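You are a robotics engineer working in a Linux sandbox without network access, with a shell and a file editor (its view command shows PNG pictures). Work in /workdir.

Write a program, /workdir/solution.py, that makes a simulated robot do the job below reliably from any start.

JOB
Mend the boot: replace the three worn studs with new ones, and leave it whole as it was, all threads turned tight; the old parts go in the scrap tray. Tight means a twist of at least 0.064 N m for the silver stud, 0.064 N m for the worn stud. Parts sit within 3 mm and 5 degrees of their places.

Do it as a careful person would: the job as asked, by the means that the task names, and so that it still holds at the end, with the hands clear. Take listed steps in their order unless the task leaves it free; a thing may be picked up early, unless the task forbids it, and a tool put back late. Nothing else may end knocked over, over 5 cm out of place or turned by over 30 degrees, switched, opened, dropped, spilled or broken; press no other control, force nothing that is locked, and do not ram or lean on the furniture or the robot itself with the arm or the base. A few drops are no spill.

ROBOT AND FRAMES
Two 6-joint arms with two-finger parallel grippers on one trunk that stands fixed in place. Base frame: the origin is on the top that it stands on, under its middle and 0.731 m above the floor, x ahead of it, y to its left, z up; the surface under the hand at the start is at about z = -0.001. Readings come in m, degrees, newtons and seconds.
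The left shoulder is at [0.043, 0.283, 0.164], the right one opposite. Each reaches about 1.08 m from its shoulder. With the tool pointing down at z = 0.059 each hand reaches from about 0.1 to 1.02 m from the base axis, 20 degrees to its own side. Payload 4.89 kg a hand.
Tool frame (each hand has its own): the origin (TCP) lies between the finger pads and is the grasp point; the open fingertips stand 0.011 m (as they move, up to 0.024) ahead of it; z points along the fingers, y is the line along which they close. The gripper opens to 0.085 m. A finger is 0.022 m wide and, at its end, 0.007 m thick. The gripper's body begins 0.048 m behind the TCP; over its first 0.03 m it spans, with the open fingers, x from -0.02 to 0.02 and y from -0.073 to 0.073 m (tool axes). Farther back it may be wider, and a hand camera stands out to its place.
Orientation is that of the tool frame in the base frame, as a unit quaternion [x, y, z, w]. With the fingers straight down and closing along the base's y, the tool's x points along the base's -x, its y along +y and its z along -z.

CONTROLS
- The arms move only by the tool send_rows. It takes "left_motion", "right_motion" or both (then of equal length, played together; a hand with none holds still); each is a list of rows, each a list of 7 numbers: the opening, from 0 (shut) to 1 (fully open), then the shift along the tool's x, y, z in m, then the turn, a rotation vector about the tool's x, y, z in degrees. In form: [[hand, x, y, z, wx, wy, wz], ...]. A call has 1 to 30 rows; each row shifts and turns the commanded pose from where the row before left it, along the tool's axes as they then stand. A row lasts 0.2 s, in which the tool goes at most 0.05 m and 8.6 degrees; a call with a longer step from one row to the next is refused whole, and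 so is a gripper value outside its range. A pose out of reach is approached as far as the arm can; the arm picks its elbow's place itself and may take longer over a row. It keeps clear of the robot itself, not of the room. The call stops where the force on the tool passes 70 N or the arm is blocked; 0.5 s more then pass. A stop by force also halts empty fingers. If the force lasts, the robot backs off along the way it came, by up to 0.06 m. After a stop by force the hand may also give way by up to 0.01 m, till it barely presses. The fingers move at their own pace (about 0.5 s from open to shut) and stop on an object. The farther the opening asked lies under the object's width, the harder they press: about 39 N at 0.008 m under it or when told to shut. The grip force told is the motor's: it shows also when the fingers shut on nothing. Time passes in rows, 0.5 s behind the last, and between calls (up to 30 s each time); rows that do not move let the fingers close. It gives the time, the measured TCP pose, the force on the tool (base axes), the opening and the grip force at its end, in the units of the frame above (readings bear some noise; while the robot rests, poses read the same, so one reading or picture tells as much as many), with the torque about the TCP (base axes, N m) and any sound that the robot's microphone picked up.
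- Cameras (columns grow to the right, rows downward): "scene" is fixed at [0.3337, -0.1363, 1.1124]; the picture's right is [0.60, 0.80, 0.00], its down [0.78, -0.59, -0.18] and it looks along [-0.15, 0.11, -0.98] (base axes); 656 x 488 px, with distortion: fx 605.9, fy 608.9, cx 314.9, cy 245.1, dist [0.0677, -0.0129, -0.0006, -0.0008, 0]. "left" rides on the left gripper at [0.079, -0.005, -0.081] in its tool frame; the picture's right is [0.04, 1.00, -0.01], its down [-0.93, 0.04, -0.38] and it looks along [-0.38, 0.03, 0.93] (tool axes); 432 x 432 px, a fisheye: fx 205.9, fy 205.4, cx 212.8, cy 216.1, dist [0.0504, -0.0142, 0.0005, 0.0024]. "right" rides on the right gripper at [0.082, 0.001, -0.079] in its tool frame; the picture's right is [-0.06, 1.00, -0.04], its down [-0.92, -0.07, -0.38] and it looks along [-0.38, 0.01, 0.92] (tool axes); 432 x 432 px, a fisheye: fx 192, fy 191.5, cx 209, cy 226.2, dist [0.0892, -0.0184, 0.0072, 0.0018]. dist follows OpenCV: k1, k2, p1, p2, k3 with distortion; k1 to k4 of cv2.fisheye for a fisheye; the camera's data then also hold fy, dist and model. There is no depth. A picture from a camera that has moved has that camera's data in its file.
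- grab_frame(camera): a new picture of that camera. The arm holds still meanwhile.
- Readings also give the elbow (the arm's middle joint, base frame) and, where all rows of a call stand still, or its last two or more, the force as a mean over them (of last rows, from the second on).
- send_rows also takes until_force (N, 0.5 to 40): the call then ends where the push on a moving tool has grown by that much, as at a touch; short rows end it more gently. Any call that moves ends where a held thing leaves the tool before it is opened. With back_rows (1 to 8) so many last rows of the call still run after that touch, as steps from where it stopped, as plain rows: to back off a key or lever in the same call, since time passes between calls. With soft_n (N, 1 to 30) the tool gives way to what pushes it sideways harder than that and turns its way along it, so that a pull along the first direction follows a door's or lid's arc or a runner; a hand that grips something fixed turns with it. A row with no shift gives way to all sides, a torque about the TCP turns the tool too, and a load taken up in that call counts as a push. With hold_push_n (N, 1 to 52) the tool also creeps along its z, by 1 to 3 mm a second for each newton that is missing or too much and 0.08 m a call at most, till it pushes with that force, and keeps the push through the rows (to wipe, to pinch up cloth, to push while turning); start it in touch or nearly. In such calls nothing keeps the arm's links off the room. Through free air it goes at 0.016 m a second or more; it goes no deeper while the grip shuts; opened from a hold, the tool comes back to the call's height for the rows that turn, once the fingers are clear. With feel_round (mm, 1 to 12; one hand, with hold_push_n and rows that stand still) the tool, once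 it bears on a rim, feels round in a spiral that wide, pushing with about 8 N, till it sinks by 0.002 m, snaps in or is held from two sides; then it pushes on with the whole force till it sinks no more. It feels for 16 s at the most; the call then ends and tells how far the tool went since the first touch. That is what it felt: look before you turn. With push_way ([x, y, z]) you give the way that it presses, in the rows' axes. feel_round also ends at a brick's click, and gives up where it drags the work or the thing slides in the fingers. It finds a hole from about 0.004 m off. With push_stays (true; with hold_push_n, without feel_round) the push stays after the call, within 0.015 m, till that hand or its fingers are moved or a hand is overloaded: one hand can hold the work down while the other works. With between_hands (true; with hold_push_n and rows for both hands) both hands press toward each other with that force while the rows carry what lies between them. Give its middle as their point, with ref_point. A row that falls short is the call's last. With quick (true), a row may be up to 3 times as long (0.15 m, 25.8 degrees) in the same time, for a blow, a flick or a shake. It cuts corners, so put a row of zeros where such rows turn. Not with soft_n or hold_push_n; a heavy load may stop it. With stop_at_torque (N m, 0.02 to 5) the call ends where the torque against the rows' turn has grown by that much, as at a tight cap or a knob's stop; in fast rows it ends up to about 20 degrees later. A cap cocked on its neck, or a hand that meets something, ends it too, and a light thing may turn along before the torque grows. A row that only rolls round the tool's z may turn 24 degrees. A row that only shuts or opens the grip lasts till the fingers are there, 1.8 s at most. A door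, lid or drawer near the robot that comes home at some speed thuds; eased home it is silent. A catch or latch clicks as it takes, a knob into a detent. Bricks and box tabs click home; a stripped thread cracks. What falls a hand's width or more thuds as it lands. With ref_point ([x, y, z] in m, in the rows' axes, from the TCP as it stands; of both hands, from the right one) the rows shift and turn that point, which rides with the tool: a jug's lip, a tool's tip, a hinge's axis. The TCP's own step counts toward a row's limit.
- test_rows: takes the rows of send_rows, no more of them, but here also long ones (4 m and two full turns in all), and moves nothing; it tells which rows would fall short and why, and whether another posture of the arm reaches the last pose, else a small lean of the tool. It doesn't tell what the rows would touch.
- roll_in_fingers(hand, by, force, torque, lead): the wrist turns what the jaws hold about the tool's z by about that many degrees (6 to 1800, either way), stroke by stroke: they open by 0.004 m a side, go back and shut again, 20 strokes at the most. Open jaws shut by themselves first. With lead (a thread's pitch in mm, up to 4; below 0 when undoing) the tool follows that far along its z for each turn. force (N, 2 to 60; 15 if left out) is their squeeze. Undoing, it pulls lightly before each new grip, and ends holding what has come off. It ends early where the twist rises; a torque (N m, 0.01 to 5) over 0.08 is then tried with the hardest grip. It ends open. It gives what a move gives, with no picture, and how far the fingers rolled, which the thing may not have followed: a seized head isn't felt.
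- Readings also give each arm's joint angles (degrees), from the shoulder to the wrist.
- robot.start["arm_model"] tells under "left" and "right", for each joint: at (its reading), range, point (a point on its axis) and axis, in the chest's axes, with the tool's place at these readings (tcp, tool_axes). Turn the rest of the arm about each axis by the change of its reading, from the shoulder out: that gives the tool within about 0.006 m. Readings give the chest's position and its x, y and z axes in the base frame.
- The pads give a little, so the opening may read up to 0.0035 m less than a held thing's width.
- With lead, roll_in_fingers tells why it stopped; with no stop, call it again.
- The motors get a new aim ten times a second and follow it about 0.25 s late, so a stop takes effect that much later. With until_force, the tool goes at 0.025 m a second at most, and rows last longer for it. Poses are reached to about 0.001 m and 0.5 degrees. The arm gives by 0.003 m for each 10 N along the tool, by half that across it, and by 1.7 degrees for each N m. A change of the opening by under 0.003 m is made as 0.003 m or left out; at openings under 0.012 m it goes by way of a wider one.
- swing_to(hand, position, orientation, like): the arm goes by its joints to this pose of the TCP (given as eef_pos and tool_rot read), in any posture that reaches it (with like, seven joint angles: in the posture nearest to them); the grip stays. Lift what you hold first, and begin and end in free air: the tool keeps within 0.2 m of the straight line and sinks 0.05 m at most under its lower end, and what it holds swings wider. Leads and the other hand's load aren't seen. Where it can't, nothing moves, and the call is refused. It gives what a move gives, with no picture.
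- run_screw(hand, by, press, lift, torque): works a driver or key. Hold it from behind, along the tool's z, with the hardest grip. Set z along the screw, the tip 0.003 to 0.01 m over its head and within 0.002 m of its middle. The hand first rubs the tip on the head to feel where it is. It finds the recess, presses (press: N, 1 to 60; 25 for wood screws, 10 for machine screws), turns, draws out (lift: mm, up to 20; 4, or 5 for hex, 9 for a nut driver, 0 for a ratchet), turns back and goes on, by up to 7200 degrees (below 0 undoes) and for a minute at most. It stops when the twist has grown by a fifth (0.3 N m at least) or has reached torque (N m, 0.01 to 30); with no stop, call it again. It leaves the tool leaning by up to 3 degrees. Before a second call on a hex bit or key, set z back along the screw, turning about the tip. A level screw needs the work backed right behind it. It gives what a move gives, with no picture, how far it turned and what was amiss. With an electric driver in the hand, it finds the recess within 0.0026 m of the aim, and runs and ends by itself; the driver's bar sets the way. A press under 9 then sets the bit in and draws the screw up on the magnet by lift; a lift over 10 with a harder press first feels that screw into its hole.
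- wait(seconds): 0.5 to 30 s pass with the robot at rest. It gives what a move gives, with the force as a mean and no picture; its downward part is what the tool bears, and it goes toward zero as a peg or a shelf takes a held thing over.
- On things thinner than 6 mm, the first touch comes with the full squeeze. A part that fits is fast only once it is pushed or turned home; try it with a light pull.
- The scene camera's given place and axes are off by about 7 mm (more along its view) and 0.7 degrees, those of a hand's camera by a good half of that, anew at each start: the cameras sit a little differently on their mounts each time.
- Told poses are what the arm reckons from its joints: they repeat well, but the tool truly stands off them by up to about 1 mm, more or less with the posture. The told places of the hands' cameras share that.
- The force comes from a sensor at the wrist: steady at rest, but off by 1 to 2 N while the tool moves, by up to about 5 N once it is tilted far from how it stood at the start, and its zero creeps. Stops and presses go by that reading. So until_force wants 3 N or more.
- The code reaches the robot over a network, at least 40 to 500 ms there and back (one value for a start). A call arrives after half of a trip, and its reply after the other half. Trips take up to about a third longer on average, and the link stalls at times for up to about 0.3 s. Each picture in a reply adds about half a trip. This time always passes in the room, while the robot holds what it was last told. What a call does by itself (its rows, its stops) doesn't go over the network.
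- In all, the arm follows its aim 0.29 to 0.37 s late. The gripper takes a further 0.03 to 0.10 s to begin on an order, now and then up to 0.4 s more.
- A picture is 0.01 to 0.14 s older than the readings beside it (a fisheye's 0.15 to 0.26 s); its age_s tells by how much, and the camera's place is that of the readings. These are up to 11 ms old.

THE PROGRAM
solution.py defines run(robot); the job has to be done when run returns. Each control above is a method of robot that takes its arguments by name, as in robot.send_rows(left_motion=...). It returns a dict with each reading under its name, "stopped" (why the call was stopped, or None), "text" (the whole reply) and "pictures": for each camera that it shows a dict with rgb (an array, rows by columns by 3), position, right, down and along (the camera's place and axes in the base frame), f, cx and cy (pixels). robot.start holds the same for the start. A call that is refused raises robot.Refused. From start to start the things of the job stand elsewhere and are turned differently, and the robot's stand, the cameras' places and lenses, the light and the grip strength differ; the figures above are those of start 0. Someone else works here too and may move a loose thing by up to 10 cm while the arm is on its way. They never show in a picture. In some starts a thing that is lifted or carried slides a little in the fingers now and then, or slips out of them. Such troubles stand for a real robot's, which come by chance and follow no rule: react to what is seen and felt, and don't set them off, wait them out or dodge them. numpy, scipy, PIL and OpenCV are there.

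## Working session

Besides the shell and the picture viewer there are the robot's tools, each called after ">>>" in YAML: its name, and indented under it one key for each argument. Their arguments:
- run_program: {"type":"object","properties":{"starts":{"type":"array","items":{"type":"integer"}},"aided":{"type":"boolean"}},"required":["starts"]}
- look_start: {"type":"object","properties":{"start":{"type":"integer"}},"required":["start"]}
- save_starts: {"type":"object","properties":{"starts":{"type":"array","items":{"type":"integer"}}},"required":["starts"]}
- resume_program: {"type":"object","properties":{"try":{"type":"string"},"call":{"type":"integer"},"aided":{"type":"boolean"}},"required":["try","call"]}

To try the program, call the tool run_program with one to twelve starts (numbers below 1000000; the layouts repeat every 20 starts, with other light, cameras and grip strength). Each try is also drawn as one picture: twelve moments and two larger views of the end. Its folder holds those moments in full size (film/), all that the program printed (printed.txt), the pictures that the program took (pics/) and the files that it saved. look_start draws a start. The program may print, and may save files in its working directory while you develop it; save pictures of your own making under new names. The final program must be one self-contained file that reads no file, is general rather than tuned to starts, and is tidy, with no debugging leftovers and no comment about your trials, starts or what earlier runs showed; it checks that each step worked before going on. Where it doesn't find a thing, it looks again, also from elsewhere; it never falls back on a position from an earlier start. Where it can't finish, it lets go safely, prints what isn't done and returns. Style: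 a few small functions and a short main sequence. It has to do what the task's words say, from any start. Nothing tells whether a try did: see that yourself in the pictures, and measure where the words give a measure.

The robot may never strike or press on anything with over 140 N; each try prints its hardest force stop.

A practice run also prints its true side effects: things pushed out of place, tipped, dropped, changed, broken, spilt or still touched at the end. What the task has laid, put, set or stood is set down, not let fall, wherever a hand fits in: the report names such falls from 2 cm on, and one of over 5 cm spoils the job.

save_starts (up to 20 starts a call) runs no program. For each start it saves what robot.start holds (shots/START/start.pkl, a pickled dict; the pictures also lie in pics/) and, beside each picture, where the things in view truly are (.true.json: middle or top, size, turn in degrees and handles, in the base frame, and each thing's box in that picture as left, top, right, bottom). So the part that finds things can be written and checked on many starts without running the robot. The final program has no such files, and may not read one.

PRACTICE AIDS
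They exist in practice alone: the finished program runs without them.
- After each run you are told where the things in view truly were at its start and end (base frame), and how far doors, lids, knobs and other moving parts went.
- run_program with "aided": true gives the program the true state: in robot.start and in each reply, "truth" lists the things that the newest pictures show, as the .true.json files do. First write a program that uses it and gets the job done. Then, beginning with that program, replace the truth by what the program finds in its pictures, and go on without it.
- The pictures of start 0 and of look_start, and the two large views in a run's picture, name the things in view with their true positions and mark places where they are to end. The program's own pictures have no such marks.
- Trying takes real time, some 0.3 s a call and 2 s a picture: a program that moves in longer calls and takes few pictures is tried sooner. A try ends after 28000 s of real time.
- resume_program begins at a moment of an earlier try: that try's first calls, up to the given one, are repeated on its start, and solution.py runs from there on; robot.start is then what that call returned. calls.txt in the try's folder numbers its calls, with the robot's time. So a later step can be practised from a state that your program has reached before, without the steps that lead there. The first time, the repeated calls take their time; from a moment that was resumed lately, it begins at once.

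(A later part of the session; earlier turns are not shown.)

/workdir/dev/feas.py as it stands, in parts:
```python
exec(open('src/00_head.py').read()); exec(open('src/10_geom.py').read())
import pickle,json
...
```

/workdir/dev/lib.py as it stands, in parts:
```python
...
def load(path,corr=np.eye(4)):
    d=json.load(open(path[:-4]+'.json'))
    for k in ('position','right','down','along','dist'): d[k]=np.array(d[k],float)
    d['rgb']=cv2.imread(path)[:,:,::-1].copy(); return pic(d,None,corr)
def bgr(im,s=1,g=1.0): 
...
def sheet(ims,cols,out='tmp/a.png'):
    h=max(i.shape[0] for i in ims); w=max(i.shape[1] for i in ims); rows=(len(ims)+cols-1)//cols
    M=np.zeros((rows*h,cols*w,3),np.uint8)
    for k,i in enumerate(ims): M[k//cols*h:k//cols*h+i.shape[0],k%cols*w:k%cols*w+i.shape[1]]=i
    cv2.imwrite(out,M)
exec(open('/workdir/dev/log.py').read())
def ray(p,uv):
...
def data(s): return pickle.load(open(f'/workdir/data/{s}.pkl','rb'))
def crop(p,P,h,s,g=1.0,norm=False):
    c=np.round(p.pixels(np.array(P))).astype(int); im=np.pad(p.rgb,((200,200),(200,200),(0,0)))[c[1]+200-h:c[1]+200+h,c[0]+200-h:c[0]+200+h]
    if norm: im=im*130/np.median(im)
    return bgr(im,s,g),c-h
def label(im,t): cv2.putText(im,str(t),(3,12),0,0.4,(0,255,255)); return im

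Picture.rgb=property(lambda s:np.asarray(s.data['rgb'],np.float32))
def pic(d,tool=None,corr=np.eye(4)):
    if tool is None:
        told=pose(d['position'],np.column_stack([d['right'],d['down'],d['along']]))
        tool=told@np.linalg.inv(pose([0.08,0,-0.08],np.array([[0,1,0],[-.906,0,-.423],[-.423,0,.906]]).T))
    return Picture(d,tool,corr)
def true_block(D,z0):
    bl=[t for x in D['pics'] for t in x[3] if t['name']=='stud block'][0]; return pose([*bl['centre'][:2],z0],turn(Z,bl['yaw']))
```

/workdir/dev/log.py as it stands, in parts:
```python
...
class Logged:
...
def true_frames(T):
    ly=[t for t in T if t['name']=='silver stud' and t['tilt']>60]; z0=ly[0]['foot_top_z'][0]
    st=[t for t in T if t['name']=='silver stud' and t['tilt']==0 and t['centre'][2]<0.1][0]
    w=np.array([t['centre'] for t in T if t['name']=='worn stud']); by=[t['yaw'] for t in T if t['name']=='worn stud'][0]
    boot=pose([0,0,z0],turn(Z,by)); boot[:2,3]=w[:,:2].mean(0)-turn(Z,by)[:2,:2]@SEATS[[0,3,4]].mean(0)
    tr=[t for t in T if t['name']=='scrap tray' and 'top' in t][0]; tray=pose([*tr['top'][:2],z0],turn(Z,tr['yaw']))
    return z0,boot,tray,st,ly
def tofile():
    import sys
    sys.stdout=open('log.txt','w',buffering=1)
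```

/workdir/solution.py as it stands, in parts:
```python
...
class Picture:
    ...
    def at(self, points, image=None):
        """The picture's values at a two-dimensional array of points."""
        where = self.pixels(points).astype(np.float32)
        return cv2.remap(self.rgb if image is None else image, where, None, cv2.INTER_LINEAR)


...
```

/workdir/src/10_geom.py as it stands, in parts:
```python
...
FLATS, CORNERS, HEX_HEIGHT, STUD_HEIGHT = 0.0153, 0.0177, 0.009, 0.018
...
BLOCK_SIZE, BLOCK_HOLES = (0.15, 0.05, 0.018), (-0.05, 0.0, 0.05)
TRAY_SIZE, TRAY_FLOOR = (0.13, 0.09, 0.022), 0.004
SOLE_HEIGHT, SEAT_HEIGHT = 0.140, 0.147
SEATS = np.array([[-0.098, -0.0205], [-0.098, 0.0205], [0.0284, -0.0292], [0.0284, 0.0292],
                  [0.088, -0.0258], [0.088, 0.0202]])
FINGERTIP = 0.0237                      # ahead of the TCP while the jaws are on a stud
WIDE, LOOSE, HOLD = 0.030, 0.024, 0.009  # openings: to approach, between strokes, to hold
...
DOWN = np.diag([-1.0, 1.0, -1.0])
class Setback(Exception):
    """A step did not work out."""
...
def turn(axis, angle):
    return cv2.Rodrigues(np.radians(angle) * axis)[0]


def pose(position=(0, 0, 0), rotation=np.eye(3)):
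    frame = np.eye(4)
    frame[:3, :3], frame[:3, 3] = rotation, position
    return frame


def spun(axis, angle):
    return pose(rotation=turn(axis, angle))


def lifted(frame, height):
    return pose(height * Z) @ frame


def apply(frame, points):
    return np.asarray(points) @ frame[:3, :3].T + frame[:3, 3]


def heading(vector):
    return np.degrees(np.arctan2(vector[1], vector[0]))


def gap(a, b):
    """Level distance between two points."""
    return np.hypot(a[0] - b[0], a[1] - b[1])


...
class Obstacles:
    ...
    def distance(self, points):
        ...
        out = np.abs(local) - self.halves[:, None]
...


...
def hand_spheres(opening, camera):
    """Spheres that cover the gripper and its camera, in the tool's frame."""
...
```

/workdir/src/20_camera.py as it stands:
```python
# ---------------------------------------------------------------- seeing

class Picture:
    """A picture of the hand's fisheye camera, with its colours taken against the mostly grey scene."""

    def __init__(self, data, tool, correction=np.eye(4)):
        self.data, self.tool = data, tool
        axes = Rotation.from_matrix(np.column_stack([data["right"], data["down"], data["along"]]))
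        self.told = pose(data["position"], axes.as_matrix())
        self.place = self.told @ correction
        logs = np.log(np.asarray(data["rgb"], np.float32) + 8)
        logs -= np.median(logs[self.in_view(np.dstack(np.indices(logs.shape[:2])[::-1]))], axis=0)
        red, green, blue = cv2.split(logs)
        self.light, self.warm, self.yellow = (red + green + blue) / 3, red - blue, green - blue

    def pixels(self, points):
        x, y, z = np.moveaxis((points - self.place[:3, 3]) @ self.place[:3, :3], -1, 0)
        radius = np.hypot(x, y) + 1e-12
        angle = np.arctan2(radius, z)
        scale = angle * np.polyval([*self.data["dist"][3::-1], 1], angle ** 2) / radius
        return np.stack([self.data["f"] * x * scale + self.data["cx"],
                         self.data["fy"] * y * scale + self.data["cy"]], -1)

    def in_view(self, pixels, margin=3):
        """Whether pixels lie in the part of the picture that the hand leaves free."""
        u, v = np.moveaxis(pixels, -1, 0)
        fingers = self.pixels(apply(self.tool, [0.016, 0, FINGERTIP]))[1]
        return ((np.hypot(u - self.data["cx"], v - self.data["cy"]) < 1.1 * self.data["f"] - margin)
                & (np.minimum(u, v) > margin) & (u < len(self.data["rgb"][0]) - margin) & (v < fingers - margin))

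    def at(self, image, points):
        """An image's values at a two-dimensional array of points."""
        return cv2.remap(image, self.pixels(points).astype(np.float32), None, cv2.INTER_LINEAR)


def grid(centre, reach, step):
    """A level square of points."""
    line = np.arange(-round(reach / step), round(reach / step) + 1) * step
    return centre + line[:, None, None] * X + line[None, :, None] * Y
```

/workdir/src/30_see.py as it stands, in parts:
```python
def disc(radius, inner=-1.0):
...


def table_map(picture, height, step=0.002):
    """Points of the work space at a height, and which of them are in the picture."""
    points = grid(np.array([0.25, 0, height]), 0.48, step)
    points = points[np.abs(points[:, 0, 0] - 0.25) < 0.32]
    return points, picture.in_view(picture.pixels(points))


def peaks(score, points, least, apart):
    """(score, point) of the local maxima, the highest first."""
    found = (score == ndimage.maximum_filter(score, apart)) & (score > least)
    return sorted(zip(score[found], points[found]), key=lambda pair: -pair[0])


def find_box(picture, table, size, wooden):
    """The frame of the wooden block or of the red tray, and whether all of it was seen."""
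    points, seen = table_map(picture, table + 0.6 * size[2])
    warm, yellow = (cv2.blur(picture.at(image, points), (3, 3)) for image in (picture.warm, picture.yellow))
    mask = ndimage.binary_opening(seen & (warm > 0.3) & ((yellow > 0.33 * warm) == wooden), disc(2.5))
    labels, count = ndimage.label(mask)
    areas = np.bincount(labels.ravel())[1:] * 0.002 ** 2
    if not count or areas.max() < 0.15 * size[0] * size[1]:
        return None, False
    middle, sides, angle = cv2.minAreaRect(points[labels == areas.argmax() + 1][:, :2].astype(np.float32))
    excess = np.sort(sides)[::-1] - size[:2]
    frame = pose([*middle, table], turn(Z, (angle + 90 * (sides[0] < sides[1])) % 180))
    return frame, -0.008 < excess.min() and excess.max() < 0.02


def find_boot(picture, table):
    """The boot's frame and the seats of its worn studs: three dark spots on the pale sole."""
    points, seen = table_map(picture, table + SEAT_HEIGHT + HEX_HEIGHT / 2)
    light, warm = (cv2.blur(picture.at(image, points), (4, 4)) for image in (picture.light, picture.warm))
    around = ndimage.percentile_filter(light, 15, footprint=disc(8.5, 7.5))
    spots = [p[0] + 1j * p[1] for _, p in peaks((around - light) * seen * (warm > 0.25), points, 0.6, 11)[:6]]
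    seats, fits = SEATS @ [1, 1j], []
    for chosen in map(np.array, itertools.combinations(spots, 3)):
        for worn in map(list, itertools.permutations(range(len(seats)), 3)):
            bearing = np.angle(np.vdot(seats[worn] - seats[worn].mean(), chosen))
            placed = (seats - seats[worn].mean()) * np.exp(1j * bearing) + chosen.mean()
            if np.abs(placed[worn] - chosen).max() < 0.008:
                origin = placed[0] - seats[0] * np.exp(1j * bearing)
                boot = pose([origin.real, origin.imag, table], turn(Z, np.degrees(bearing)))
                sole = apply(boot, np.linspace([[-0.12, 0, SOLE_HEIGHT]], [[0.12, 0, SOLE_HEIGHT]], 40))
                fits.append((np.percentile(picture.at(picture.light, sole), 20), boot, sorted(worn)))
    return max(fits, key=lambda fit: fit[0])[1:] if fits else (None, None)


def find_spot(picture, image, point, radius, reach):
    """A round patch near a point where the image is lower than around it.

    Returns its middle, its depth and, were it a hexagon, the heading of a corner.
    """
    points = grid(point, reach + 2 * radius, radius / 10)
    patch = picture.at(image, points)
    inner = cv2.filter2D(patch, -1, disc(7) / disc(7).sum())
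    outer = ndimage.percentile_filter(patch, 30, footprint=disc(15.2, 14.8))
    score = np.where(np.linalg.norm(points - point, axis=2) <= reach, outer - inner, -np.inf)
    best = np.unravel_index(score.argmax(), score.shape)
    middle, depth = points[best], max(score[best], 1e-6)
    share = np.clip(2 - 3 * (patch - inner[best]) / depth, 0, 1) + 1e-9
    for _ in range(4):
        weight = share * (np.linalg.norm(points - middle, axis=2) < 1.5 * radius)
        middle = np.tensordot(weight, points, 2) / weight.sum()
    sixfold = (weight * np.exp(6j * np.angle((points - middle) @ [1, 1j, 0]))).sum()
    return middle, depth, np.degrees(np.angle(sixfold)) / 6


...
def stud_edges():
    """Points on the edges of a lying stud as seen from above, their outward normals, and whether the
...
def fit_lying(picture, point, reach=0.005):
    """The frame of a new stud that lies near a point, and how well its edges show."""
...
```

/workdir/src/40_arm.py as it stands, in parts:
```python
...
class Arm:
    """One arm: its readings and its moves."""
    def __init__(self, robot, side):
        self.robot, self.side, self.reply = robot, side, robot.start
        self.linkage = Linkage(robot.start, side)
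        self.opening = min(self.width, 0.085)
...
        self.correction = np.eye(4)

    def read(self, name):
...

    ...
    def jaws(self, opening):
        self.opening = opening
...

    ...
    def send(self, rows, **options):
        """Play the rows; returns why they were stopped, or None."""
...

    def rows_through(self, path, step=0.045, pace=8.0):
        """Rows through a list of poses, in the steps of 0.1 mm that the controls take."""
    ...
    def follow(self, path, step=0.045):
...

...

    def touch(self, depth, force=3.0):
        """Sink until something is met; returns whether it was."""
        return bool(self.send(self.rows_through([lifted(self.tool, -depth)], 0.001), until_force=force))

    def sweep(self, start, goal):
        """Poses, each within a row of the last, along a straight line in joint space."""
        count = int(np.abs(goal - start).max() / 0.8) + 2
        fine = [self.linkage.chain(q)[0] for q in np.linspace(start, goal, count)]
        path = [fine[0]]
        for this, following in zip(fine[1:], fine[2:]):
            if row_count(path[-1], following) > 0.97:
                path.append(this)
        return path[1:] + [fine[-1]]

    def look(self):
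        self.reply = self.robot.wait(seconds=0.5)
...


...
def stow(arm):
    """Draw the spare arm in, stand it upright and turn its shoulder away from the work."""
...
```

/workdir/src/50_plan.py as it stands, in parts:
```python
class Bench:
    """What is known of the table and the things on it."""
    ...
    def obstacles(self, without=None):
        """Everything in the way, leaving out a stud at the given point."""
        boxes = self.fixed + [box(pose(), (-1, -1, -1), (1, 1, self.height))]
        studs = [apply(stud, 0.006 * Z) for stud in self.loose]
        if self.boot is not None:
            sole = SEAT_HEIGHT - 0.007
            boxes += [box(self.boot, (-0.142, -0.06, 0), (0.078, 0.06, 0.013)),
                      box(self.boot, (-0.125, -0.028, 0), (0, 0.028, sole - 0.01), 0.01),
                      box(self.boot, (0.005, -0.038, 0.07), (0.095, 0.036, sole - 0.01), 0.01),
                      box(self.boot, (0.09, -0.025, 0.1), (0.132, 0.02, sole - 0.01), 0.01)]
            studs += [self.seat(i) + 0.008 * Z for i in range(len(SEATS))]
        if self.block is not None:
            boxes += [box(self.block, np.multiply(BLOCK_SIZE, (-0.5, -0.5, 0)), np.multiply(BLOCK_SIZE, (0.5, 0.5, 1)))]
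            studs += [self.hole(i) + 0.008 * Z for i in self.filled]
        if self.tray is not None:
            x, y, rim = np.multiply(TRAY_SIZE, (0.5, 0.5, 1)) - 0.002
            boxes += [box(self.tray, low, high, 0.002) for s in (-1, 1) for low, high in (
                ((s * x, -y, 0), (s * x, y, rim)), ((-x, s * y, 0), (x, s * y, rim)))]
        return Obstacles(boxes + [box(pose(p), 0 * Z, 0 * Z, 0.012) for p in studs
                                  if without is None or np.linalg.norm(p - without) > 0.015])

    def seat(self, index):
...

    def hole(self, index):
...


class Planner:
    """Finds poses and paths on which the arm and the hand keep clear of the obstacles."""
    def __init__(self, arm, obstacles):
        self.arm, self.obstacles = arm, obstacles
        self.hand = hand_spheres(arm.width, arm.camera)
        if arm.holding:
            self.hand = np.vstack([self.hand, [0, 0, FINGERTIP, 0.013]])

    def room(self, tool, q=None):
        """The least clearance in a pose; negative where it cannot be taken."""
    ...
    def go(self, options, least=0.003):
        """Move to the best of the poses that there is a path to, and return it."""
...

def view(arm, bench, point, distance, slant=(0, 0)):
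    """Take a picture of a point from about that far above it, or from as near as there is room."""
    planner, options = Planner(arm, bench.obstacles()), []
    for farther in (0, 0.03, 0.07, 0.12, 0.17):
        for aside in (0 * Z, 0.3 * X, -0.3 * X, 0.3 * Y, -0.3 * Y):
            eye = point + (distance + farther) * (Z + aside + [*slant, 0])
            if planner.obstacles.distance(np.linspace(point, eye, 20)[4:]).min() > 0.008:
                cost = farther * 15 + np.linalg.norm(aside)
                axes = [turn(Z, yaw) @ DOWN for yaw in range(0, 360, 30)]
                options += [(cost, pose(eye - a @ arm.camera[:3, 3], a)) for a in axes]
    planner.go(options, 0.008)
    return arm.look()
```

View /workdir/tmp/a.png

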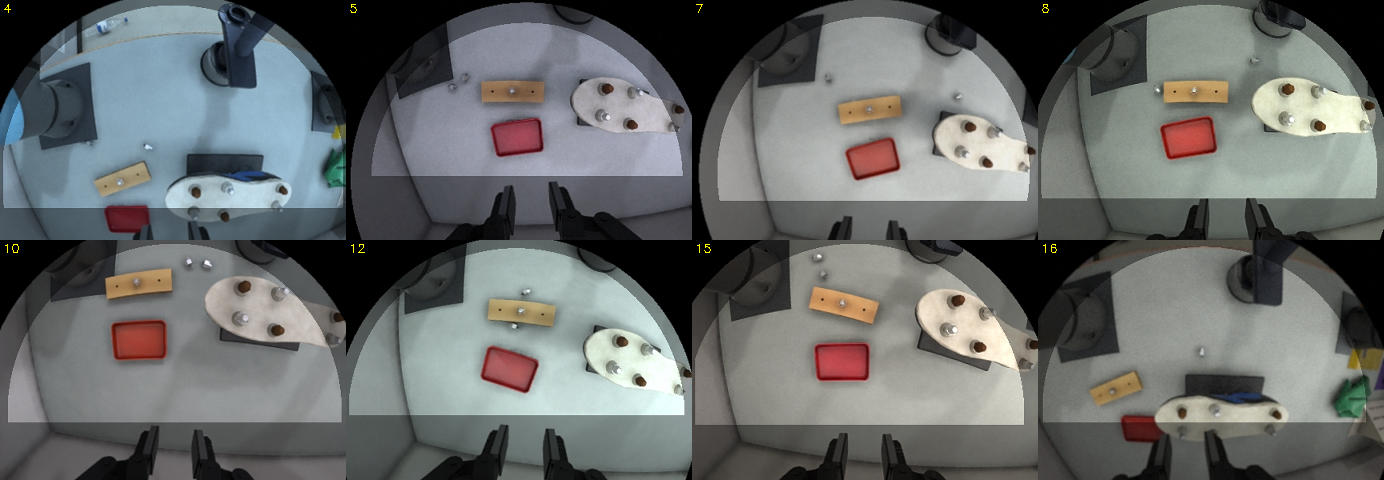

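```bash
cd /workdir && cat >> dev/lib.py <<'E'
def drawstud(im,p,F,s,o,col=(0,255,0)):
    P=apply(F,stud_edges()[0])
    for q in (p.pixels(P)-o+0.5)*s-0.5: cv2.circle(im,tuple(np.round(q*16).astype(int)),8,col,-1,cv2.LINE_AA,4)
E
cat > tmp/t.py <<'E'
exec(open('dev/lib.py').read()); import time
ims=[];E=[]
for s in range(20):
    D=data(s); z0,boot,tray,st,ly=true_frames(D['start']['truth'])
    L=[x for x in D['pics'] if x[0]=='lying']; out=f'{s:2}'
    for k in range(4):
        p=pic(L[k][1],L[k][2]); t=ly[k//2]; t0=time.time()
        F,sc=fit_lying(p,np.array([*t['centre'][:2],z0+FLATS/2]),0.012)
        e=(heading(F[:3,2])-t['yaw']+45)%90-45; vis=p.in_view(p.pixels(np.array(t['centre'])),20)
        out+=' | %.2f %5.0f %3.0f %s'%(sc,heading(F[:3,2]),e,' ' if vis else 'X')
        if k%2==0:
            im,o=crop(p,t['centre'],29,3,norm=True); drawstud(im,p,F,3,o); ims.append(label(im,f"{s} {sc:.2f}"))
    bg=[fit_lying(p,np.array([*t['centre'][:2],z0+FLATS/2])+d,0.005)[1] for d in (0.03*X,-0.03*X,0.03*Y,-0.03*Y)]
    print(out,'%.1fs'%(time.time()-t0),np.round(bg,2))
sheet(ims,8)
E
python3 tmp/t.py
```

```text
 0 | 0.64   -74   0   | 0.50   -73   1   | 0.66   -17  -1   | 0.51   -19  -3   0.6s [0.13 0.18 0.04 0.09]
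 1 | 0.56   174  -1   | 0.53  -178   7 X | 0.64  -172   2   | 0.58   167 -19 X 0.6s [0.28 0.22 0.4  0.27]
 2 | 0.61    25   0   | 0.63    24  -1   | 0.61     9   0   | 0.57     8  -1   0.6s [0.11 0.25 0.11 0.1 ]
 3 | 0.65    40  -1   | 0.75    40  -1   | 0.69  -168   0   | 0.59  -161   7   0.6s [0.21 0.05 0.04 0.1 ]
 4 | 0.67  -100   0   | 0.63   -95   5   | 0.60    56   0   | 0.68    55  -1   0.6s [0.08 0.07 0.04 0.15]
 5 | 0.64  -105   0   | 0.74  -106  -1 X | 0.60   -50  -1   | 0.56   -47   2 X 0.6s [0.1  0.34 0.11 0.34]
 6 | 0.61   -18  -2   | 0.61   -18  -2   | 0.65   152   1   | 0.50   122 -29   0.6s [0.32 0.1  0.11 0.1 ]
 7 | 0.53   -63  -6   | 0.40  -100 -43 X | 0.51  -160  -0   | 0.52  -158   2   0.6s [0.07 0.15 0.05 0.16]
 8 | 0.54   107   1   | 0.43   104  -2   | 0.72    33  -1   | 0.75    34   0   0.6s [0.2  0.09 0.44 0.12]
 9 | 0.59    85   2   | 0.56    92   9   | 0.54  -147  -0   | 0.64  -145   2   0.6s [0.05 0.03 0.03 0.2 ]
10 | 0.63  -149   0   | 0.72  -146   3   | 0.55    71   0   | 0.53    65  -6 X 0.6s [0.13 0.05 0.09 0.45]
11 | 0.57    33   0   | 0.50  -143   4   | 0.59   -41  -1   | 0.43   -39   1   0.6s [0.14 0.3  0.04 0.08]
12 | 0.55   124   1   | 0.49   127   4   | 0.63  -108   1   | 0.69  -107   2   0.6s [0.09 0.24 0.27 0.33]
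13 | 0.65  -126   0   | 0.48  -122   4   | 0.62    65   0   | 0.77    61  -4 X 0.6s [0.08 0.21 0.27 0.14]
14 | 0.60   -62  -1   | 0.49   -59   2   | 0.61    43   1   | 0.72    41  -1   0.6s [0.07 0.03 0.23 0.07]
15 | 0.50    81  -1   | 0.56    91   9   | 0.56  -146  -1   | 0.58  -150  -5   0.6s [0.3  0.2  0.06 0.12]
16 | 0.57  -111   2   | 0.50  -112   1   | 0.52  -179   1   | 0.57  -177   3   0.6s [0.1  0.08 0.06 0.11]
17 | 0.58    46  -1   | 0.68    45  -2   | 0.56  -121   0   | 0.51  -119   2   0.6s [0.09 0.04 0.05 0.21]
18 | 0.57   156   1   | 0.46   132 -23   | 0.55   175  -3   | 0.33    13  15 X 0.6s [0.16 0.05 0.   0.09]
19 | 0.68   -17  -1   | 0.54   -18  -2   | 0.53   144   0   | 0.45   152   8   0.6s [0.11 0.05 0.07 0.06]
```

View /workdir/tmp/a.png

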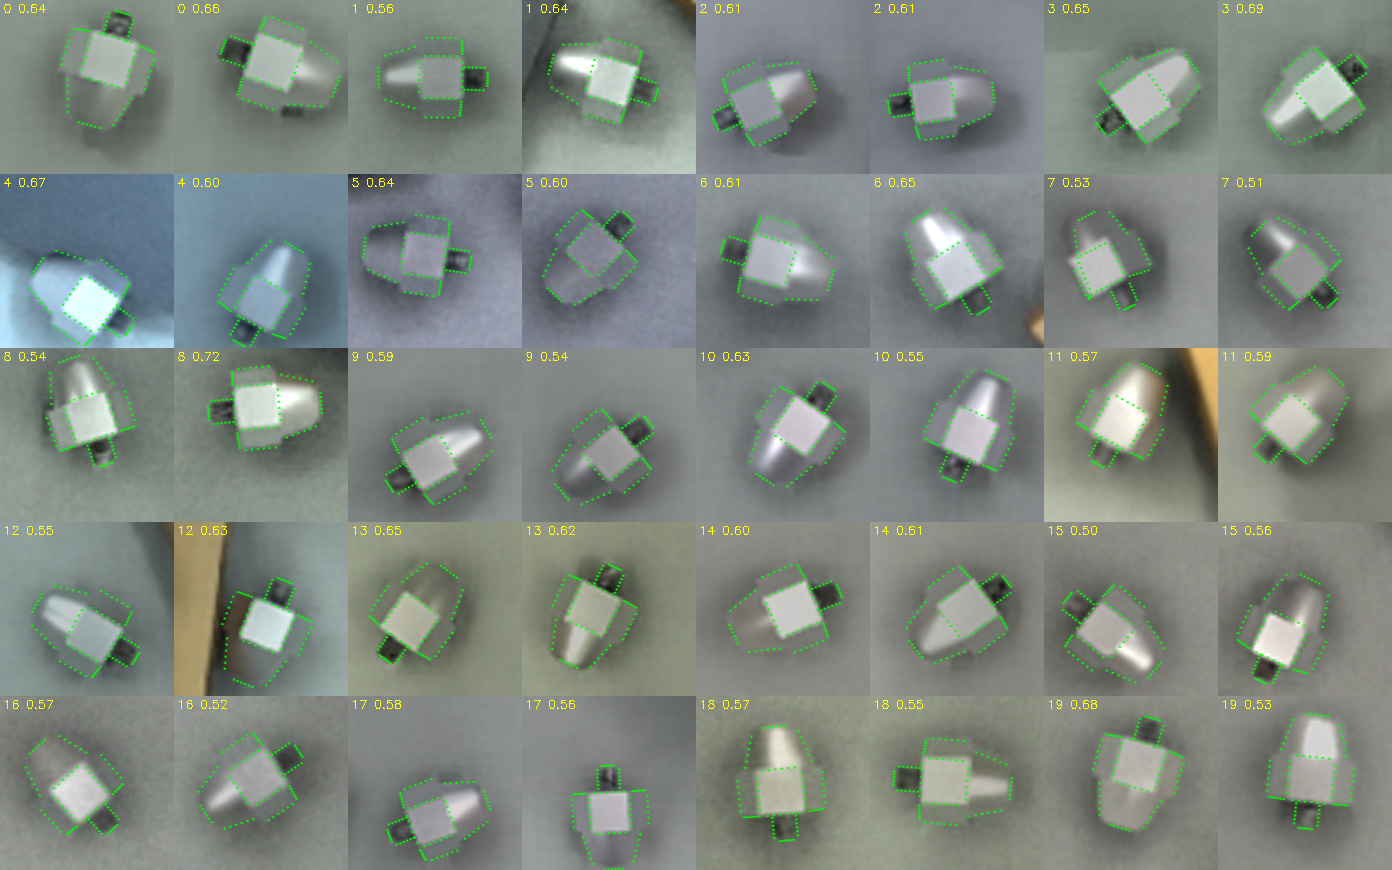

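```bash
cd /workdir && cat > tmp/t.py <<'E'
exec(open('dev/lib.py').read()); import time
def cands(p,h):
    points,seen=table_map(p,h+0.012)
    light=p.at(p.light,points)
    ring=disc(8.5,7.5)
    sm=cv2.blur(light,(3,3))
    a=sm-ndimage.percentile_filter(sm,75,footprint=disc(6.5,5.5))
    sm=cv2.GaussianBlur(light,(0,0),0.7)
    e=np.hypot(*np.gradient(sm))
    b=cv2.GaussianBlur(e,(0,0),2.5)-ndimage.percentile_filter(e,75,footprint=disc(9.5,8.5))
    return points,seen,a,b
for s in range(20):
    D=data(s); z0,boot,tray,st,ly=true_frames(D['start']['truth']); B=true_block(D,z0)
    class R: start=dict(D['start']); start['right_joint angles']=[90,0,0,18,18,90,90]; start['right_eef_pos']=[-0.07,-0.2,0.72]
    bench=Bench(Arm(R,'right')); bench.height=-1; bench.boot=boot; bench.tray=tray; bench.block=B; O=bench.obstacles()
    out=f'{s:2}'
    for x in [x for x in D['pics'] if x[0]=='over']:
        p=pic(x[1],x[2]); points,seen,a,b=cands(p,z0)
        pk=peaks(a*seen,points,0.05,13); T=[];F=[]
        for v,P in pk:
            if O.distance(np.linspace(P,p.place[:3,3],40)).min()<0.005: continue
            bb=b[np.linalg.norm(points-P,axis=2)<1e-4][0]
            (T if min(gap(P,t['centre']) for t in ly)<0.02 else F).append('%.0f/%.0f'%(v*100,bb*1000))
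        nv=sum(bool(p.in_view(p.pixels(np.array(t['centre'])),8) and O.distance(np.linspace(t['centre'],p.place[:3,3],40)).min()>0.005) for t in ly)
        out+=f" | {nv}:{' '.join(T)} F {' '.join(F[:2])}"
    print(out)
E
python3 tmp/t.py
```

```text
 0 | 2:41/71 15/38 F  | 2:46/69 21/18 F  | 2:40/61 13/12 F  | 1:16/31 F 
 1 | 2:34/51 7/60 F 6/-42 6/-128 | 2:41/58 37/93 F 13/-86 8/-10 | 1:17/11 F 7/-39 | 0: F 
 2 | 2:33/74 24/48 F 7/-57 6/-74 | 2:35/69 29/68 F 16/-83 | 2:43/76 25/53 F 18/-67 7/-66 | 0:35/64 F 
 3 | 2:57/78 37/79 F 7/-54 | 2:57/126 53/48 F  | 1:12/35 F 14/-188 9/-137 | 1:41/83 F 
 4 | 2:43/91 F 26/-62 23/-18 | 2:38/50 33/-8 F  | 1:6/34 F 7/-183 | 0: F 
 5 | 2:16/11 F 6/-59 5/-39 | 2:8/-5 8/19 F 10/-63 6/-12 | 0: F 10/-74 6/-29 | 0: F 28/-26 24/-71
 6 | 2:42/80 34/37 F 8/-33 | 1:46/58 F  | 1:44/107 F 9/-91 8/-183 | 1:36/61 F 
 7 | 2:16/50 F  | 2:21/53 F  | 1: F 6/-89 | 2:32/65 F 
 8 | 2:52/66 18/38 F 7/29 7/-8 | 2:58/82 24/11 F 10/1 8/-45 | 1: F 18/-285 15/-195 | 1:45/87 F 
 9 | 2:36/71 12/54 F 5/-134 | 2:43/92 40/76 F  | 1:9/52 F 5/-89 | 0: F 10/4 8/-29
10 | 2:60/91 53/102 F  | 2:58/75 46/75 F  | 0: F 20/-201 14/-110 | 2:52/100 24/67 F 
11 | 2:43/55 23/19 F 6/-67 | 2:58/86 23/15 F 14/-34 12/-174 | 1:40/82 F 14/-144 11/-49 | 1:55/60 F 
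12 | 2:40/115 27/63 F  | 2:32/119 31/59 F 11/49 | 2:20/26 18/34 F 17/-244 6/-152 | 1:24/90 F 
13 | 2:36/73 7/25 F 6/-55 | 1:38/62 F 11/-89 5/-43 | 1:32/36 F 12/7 6/-62 | 1:29/72 F 
14 | 2:18/35 11/34 F  | 0:8/-39 F 5/-18 | 1:45/86 F 11/-211 6/-84 | 1:21/50 F 
15 | 2:51/68 12/33 F  | 2:59/78 15/43 F 5/-42 | 1:41/43 F 13/-68 8/-151 | 0:39/98 F 
16 | 1:31/62 F 18/-100 17/-27 | 1:29/51 F  | 1:37/65 F 6/-166 | 1:20/41 F 
17 | 2:40/72 33/76 F 12/-43 12/-58 | 2:44/76 33/38 F 10/-78 | 1:41/55 F  | 1:36/99 F 24/31 12/-53
18 | 2:32/52 28/48 F 7/-23 | 1:39/72 F  | 1:40/75 F 8/-100 6/-59 | 1:30/80 F 
19 | 2:34/53 17/28 F 6/-60 | 1:22/25 F 9/-104 6/-52 | 2:28/32 22/12 F  | 0: F 
numpy/_core/fromnumeric.py:3860: RuntimeWarning: Mean of empty slice.
  return _methods._mean(a, axis=axis, dtype=dtype,
numpy/_core/_methods.py:136: RuntimeWarning: invalid value encountered in divide
  ret = um.true_divide(
```

```bash
cd /workdir && python3 - <<'E'
s=open('src/30_see.py').read()
a=s.index('def peaks('); b=s.index('def find_box(')
s=s[:a]+'''def find_knobs(picture, height):
    """(score, point) of all that stands out like a stud from a plain ground, the clearest first."""
    points, seen = table_map(picture, height)
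    light = cv2.GaussianBlur(picture.at(picture.light, points), (0, 0), 0.8)
    edges = np.hypot(*np.gradient(light))
    bright = np.maximum(light - ndimage.percentile_filter(light, 75, footprint=disc(6.5, 5.5)), 0)
    busy = cv2.GaussianBlur(edges + bright / 2, (0, 0), 3)
    score = seen * (busy - ndimage.percentile_filter(edges, 70, footprint=disc(9.5, 8.5)))
    found = (busy == ndimage.maximum_filter(busy, 11)) & (score > 0.012)
    return sorted(zip(score[found], points[found]), key=lambda pair: -pair[0])


'''+s[b:]
a=s.index('def find_boot('); b=s.index('def find_spot(')
s=s[:a]+'''def find_boot(picture, table):
    """The boot's frame, from the pattern of its seats; or None."""
    knobs = np.array([p[0] + 1j * p[1] for _, p in find_knobs(picture, table + SEAT_HEIGHT + 0.003)[:40]])
    seats, fits = SEATS @ [1, 1j], []
    for a, b in itertools.permutations(knobs, 2):
        bearing = np.angle((b - a) / (seats[4] - seats[0]))
        origin = (a + b - (seats[0] + seats[4]) * np.exp(1j * bearing)) / 2
        misses = np.abs(origin + seats[:, None] * np.exp(1j * bearing) - knobs).min(axis=1)
        if misses.max() < 0.009:
            fits.append((misses.mean(), pose([origin.real, origin.imag, table], turn(Z, np.degrees(bearing)))))
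    return min(fits, key=lambda fit: fit[0])[1] if fits else None


'''+s[b:]
open('src/30_see.py','w').write(s)

s=open('src/20_camera.py').read()
s='''# ---------------------------------------------------------------- seeing

class Camera:
    """A hand's fisheye camera; points are in the tool's frame."""

    def __init__(self, data, tool):
        axes = Rotation.from_matrix(np.column_stack([data["right"], data["down"], data["along"]]))
        self.lens, self.mount = data, np.linalg.inv(tool) @ pose(data["position"], axes.as_matrix())

    def pixels(self, points):
        x, y, z = np.moveaxis(within(self.mount, points), -1, 0)
        radius = np.hypot(x, y) + 1e-12
        angle = np.arctan2(radius, z)
        scale = angle * np.polyval([*self.lens["dist"][3::-1], 1], angle ** 2) / radius
        return np.stack([self.lens["f"] * x * scale + self.lens["cx"],
                         self.lens["fy"] * y * scale + self.lens["cy"]], -1)

    def shows(self, pixels, margin=3):
        """Whether pixels lie in the part of the picture that the hand leaves free."""
        u, v = np.moveaxis(pixels, -1, 0)
        fingers = self.pixels([0.016, 0, FINGERTIP])[1]
        return ((np.hypot(u - self.lens["cx"], v - self.lens["cy"]) < 1.1 * self.lens["f"] - margin)
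                & (np.minimum(u, v) > margin) & (u < len(self.lens["rgb"][0]) - margin) & (v < fingers - margin))


class Picture:
    """A hand camera's picture, with its colours taken against the mostly grey scene."""

    def __init__(self, rgb, camera, tool):
        self.camera, self.tool, self.eye = camera, tool, (tool @ camera.mount)[:3, 3]
        logs = np.log(np.asarray(rgb, np.float32) + 8)
        logs -= np.median(logs[camera.shows(np.dstack(np.indices(logs.shape[:2])[::-1]))], axis=0)
        red, green, blue = cv2.split(logs)
        self.light, self.warm, self.yellow = (red + green + blue) / 3, red - blue, green - blue

    def pixels(self, points):
        return self.camera.pixels(within(self.tool, points))

    def shows(self, points, margin=3):
        return self.camera.shows(self.pixels(points), margin)

    def slant(self, point):
        """The tangent of the angle at which a point is seen, from straight above."""
        return gap(self.eye, point) / (self.eye[2] - point[2])

'''+s[s.index('    def at('):]
open('src/20_camera.py','w').write(s)
s=open('src/30_see.py').read().replace("picture.in_view(picture.pixels(points))","picture.shows(points)"); open('src/30_see.py','w').write(s)
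s=open('src/10_geom.py').read().replace('''def heading(''','''def within(frame, points):
    return (points - frame[:3, 3]) @ frame[:3, :3]


def heading(''',1); open('src/10_geom.py','w').write(s)

s=open('src/40_arm.py').read()
s=s.replace('''        self.camera = np.linalg.inv(self.tool) @ Picture(robot.start["pictures"][side], self.tool).told
        self.correction = np.eye(4)
''','''        self.camera = Camera(robot.start["pictures"][side], self.tool)
''')
s=s.replace('''        return Picture(self.robot.grab_frame(camera=self.side)["pictures"][self.side], self.tool, self.correction)''','''        return Picture(self.robot.grab_frame(camera=self.side)["pictures"][self.side]["rgb"], self.camera, self.tool)''')
a=s.index('    def touch('); b=s.index('    def sweep(')
s=s[:a]+'''    def lower(self, goal, beyond=0.0):
        """Sink to a pose, or beyond it; returns how far above it something was met, or None."""
        heights = [*np.arange(self.tool[2, 3] - goal[2, 3], 0.004, -0.004), *np.arange(0.003, -beyond, -0.001), -beyond]
        met = self.send(self.rows_through([lifted(goal, height) for height in heights]), until_force=3.5)
        return self.tool[2, 3] - goal[2, 3] if met else None

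'''+s[b:]
open('src/40_arm.py','w').write(s)

s=open('src/50_plan.py').read()
s=s.replace("hand_spheres(arm.width, arm.camera)","hand_spheres(arm.width, arm.camera.mount)").replace("sole = SEAT_HEIGHT - 0.007","sole = SOLE_HEIGHT")
s=s.replace("studs = [apply(stud, 0.006 * Z) for stud in self.loose]","studs = list(self.loose)")
s=s[:s.index('def view(')]
open('src/50_plan.py','w').write(s)
E
cat > src/60_survey.py <<'E'
# ---------------------------------------------------------------- finding things

UPRIGHT = [(0, turn(Z, yaw) @ DOWN) for yaw in range(0, 360, 30)]
TOUR = [(0.27, 0.02, 0.42), (0.27, -0.2, 0.36), (0.14, -0.02, 0.3), (0.15, -0.22, 0.24), (0.4, -0.12, 0.3),
        (0.4, 0.16, 0.34), (0.18, 0.2, 0.34), (0.36, -0.36, 0.26)]


def look(arm, bench):
    """Take a picture, and note the places of the tray and the block where it shows them whole."""
    picture = arm.look()
    tray, whole = find_box(picture, bench.height, TRAY_SIZE, False)
    if whole:
        bench.tray = tray
    block, whole = find_box(picture, bench.height, BLOCK_SIZE, True)
    if whole:
        flipped = bench.block is not None and block[:3, 0] @ bench.block[:3, 0] < 0
        bench.block = block @ spun(Z, 180 * flipped)
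    return picture


def view(arm, bench, point, distance, attitudes=UPRIGHT):
    """Look at a point from about that far above it, or from as near to that as there is room."""
    planner, options, camera = Planner(arm, bench.obstacles()), [], arm.camera
    for farther, aside in itertools.product((0, 0.03, 0.07, 0.12, 0.17), grid(0, 0.2, 0.2).reshape(-1, 3)):
        eye = point + (distance + farther) * (Z + aside)
        if planner.obstacles.distance(np.linspace(point, eye, 20)[4:]).min() > 0.008:
            for cost, axes in attitudes:
                tool = pose(eye - axes @ camera.mount[:3, 3], axes)
                if camera.shows(camera.pixels(within(tool, point)), 25):
                    options.append((cost + 15 * farther + 4 * np.linalg.norm(aside), tool))
    planner.go(options, 0.008)
    return look(arm, bench)


def survey(arm, bench):
    """Look over the table until the boot, the block and the tray are found."""
    for x, y, height in TOUR:
        boot = find_boot(view(arm, bench, np.array([x, y, 0]), height), bench.height)
        bench.boot = bench.boot if boot is None else boot
        if all(thing is not None for thing in (bench.boot, bench.block, bench.tray)):
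            return
    raise Setback("the boot, the stud block or the tray was not found")


def spot_worn(picture, seat, reach=0.006):
    """The middle of a worn stud's hexagon on a seat and the heading of a corner; or None."""
    middle, depth, corner = find_spot(picture, np.exp(picture.light - picture.warm), seat + HEX_HEIGHT / 2 * Z, 0.008, reach)
    brown = picture.at(picture.warm - picture.light, grid(middle, 0.004, 0.001)).min()
    return (middle, corner) if depth > 0.2 and brown > 0.6 else None


def calibrate(arm, bench):
    """Find how the camera truly sits, and the boot's exact place, from several views of the worn studs."""
    picture = view(arm, bench, apply(bench.boot, SEAT_HEIGHT * Z), 0.26)
    worn = [i for i in range(len(SEATS)) if spot_worn(picture, bench.seat(i), 0.016)]
    sightings = []
    for k, yaw in enumerate(range(-210, 90, 40)):
        lean, distance = (28, 0, -28, 0)[k % 4], (0.13, 0.24, 0.13, 0.135)[k % 4]
        attitudes = [(abs(by) / 30 + 3 * less, turn(Z, yaw + by) @ DOWN @ turn(X, lean * (1 - less)))
                     for by in (-20, 0, 20) for less in (0, 0.5, 1)]
        picture = view(arm, bench, bench.seat(worn[k * len(worn) // 8]), distance, attitudes)
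        for i in worn:
            if picture.shows(bench.seat(i), 25) and picture.slant(bench.seat(i)) < 0.7:
                found = spot_worn(picture, bench.seat(i), 0.02)
                if found:
                    sightings.append((picture, i, picture.pixels(found[0])))
    mount, boot = arm.camera.mount, bench.boot

    def misfit(v):
        arm.camera.mount = mount @ pose(v[:3], Rotation.from_rotvec(v[3:6]).as_matrix())
        bench.boot = boot @ pose(v[6:9], Rotation.from_rotvec(v[9] * Z).as_matrix())
        errors = [p.pixels(bench.seat(i) + HEX_HEIGHT / 2 * Z) - pixel for p, i, pixel in sightings]
        return np.concatenate([*errors, 50 * v[:3], 30 * v[3:6]])

    errors = misfit(optimize.least_squares(misfit, np.zeros(10), x_scale=0.001, loss="soft_l1", f_scale=0.5).x)
    bench.height = bench.boot[2, 3]
    print('cal', len(sightings), errors.round(2), 'height', bench.height)
    return worn


E
python3 - <<'E'
s=open('dev/lib.py').read()
s=s[:s.index('\nPicture.rgb=')]+'''
def pic(d,tool=None):
    told=pose(d['position'],np.column_stack([d['right'],d['down'],d['along']]))
    if tool is None:
        tool=told@np.linalg.inv(pose([0.08,0,-0.08],np.array([[0,1,0],[-.9063,0,-.4226],[-.4226,0,.9063]]).T))
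    p=Picture(d['rgb'],Camera(d,tool),tool); p.rgb=np.asarray(d['rgb'],np.float32); return p
Picture.place=property(lambda s:s.tool@s.camera.mount)
def true_block(D,z0):
    bl=[t for x in D['pics'] for t in x[3] if t['name']=='stud block'][0]; return pose([*bl['centre'][:2],z0],turn(Z,bl['yaw']))
def shots(run):
    """pictures logged by a dev run: dict n -> Picture (with the mount known then), .truth"""
    out={}
    for f in sorted(glob.glob(f'/workdir/runs/{run}/p_*.pkl')):
        d=pickle.load(open(f,'rb')); rgb=cv2.imdecode(d['png'],1); lens=dict(d['lens'],rgb=rgb)
        c=Camera(lens,d['tool']); c.told=c.mount; c.mount=d['mount']; p=Picture(rgb,c,d['tool']); p.rgb=rgb.astype(np.float32); p.truth=d['truth']; p.tag=d['tag']; out[int(f[-8:-4])]=p
    return out
'''
s=s.replace("pic(d,None,corr)","pic(d)")
open('dev/lib.py','w').write(s)
s=open('dev/log.py').read()
s+='''
import inspect
def _look(self):
    self.reply = self.robot.wait(seconds=0.5)
    d=self.robot.grab_frame(camera=self.side)["pictures"][self.side]
    tag='/'.join(f.function for f in inspect.stack()[1:6] if f.function not in ('look','view','run','<module>','main','call','wrap'))
    pickle.dump(dict(png=cv2.imencode('.png',np.asarray(d['rgb'],np.uint8))[1],lens={k:v for k,v in d.items() if k!='rgb'},tool=self.tool,mount=self.camera.mount,truth=self.robot.truth,tag=tag),open(f'p_{self.robot.n:04}.pkl','wb'))
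    print(f'  #{self.robot.n} picture {tag}')
    return Picture(d["rgb"], self.camera, self.tool)
Arm.look=_look
'''
open('dev/log.py','w').write(s)
E
cat > dev/e1.py <<'E'
def run(robot):
    robot=Logged(robot,False); tofile()
    z0,boot,tray,st,ly=true_frames(robot.truth)
    r=Arm(robot,'right'); a=Arm(robot,'left')
    a.jaws(WIDE); a.follow([pose([0.4,max(a.tool[1,3],0.1),0.33],DOWN)])
    stow(r); b=Bench(r)
    survey(a,b); print('boot err',(b.boot-boot)[:3,3])
    worn=calibrate(a,b); print(worn,'boot err',(b.boot-boot)[:3,3],'z0',z0)
    b.loose=[np.array(t['centre']) for t in ly]
    for yaw in (-150,-60,30):
        p=view(a,b,b.hole(1),0.14,[(0,turn(Z,yaw)@DOWN)])
        print('holes',yaw,[ (find_spot(p,np.exp(p.light),b.hole(i),0.0028,0.005)[0][:2]*1000).round(2) for i in (0,2)], 'stud',find_spot(p,p.warm,b.hole(1)+Z*0.005,0.008,0.005),st['centre'],st['yaw'])
    for t in ly:
        p=view(a,b,np.array(t['centre']),0.13); F,sc=fit_lying(p,np.array([*t['centre'][:2],b.height+FLATS/2]))
        print('lying',(apply(F,0.006*Z)-t['centre'])*1000,heading(F[:3,2])-t['yaw'],sc)
    g=pose([0.45,0.0,b.height+FINGERTIP],DOWN); Planner(a,b.obstacles()).go([(0,lifted(g,0.02))]); print('touch',a.lower(g,0.005))
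    a.follow([lifted(g,0.05)])
    print('real',time.time()-robot.t0)
E
cat src/*.py dev/log.py dev/e1.py > solution.py; python3 -c "import solution"
```

```text
(no output)
```

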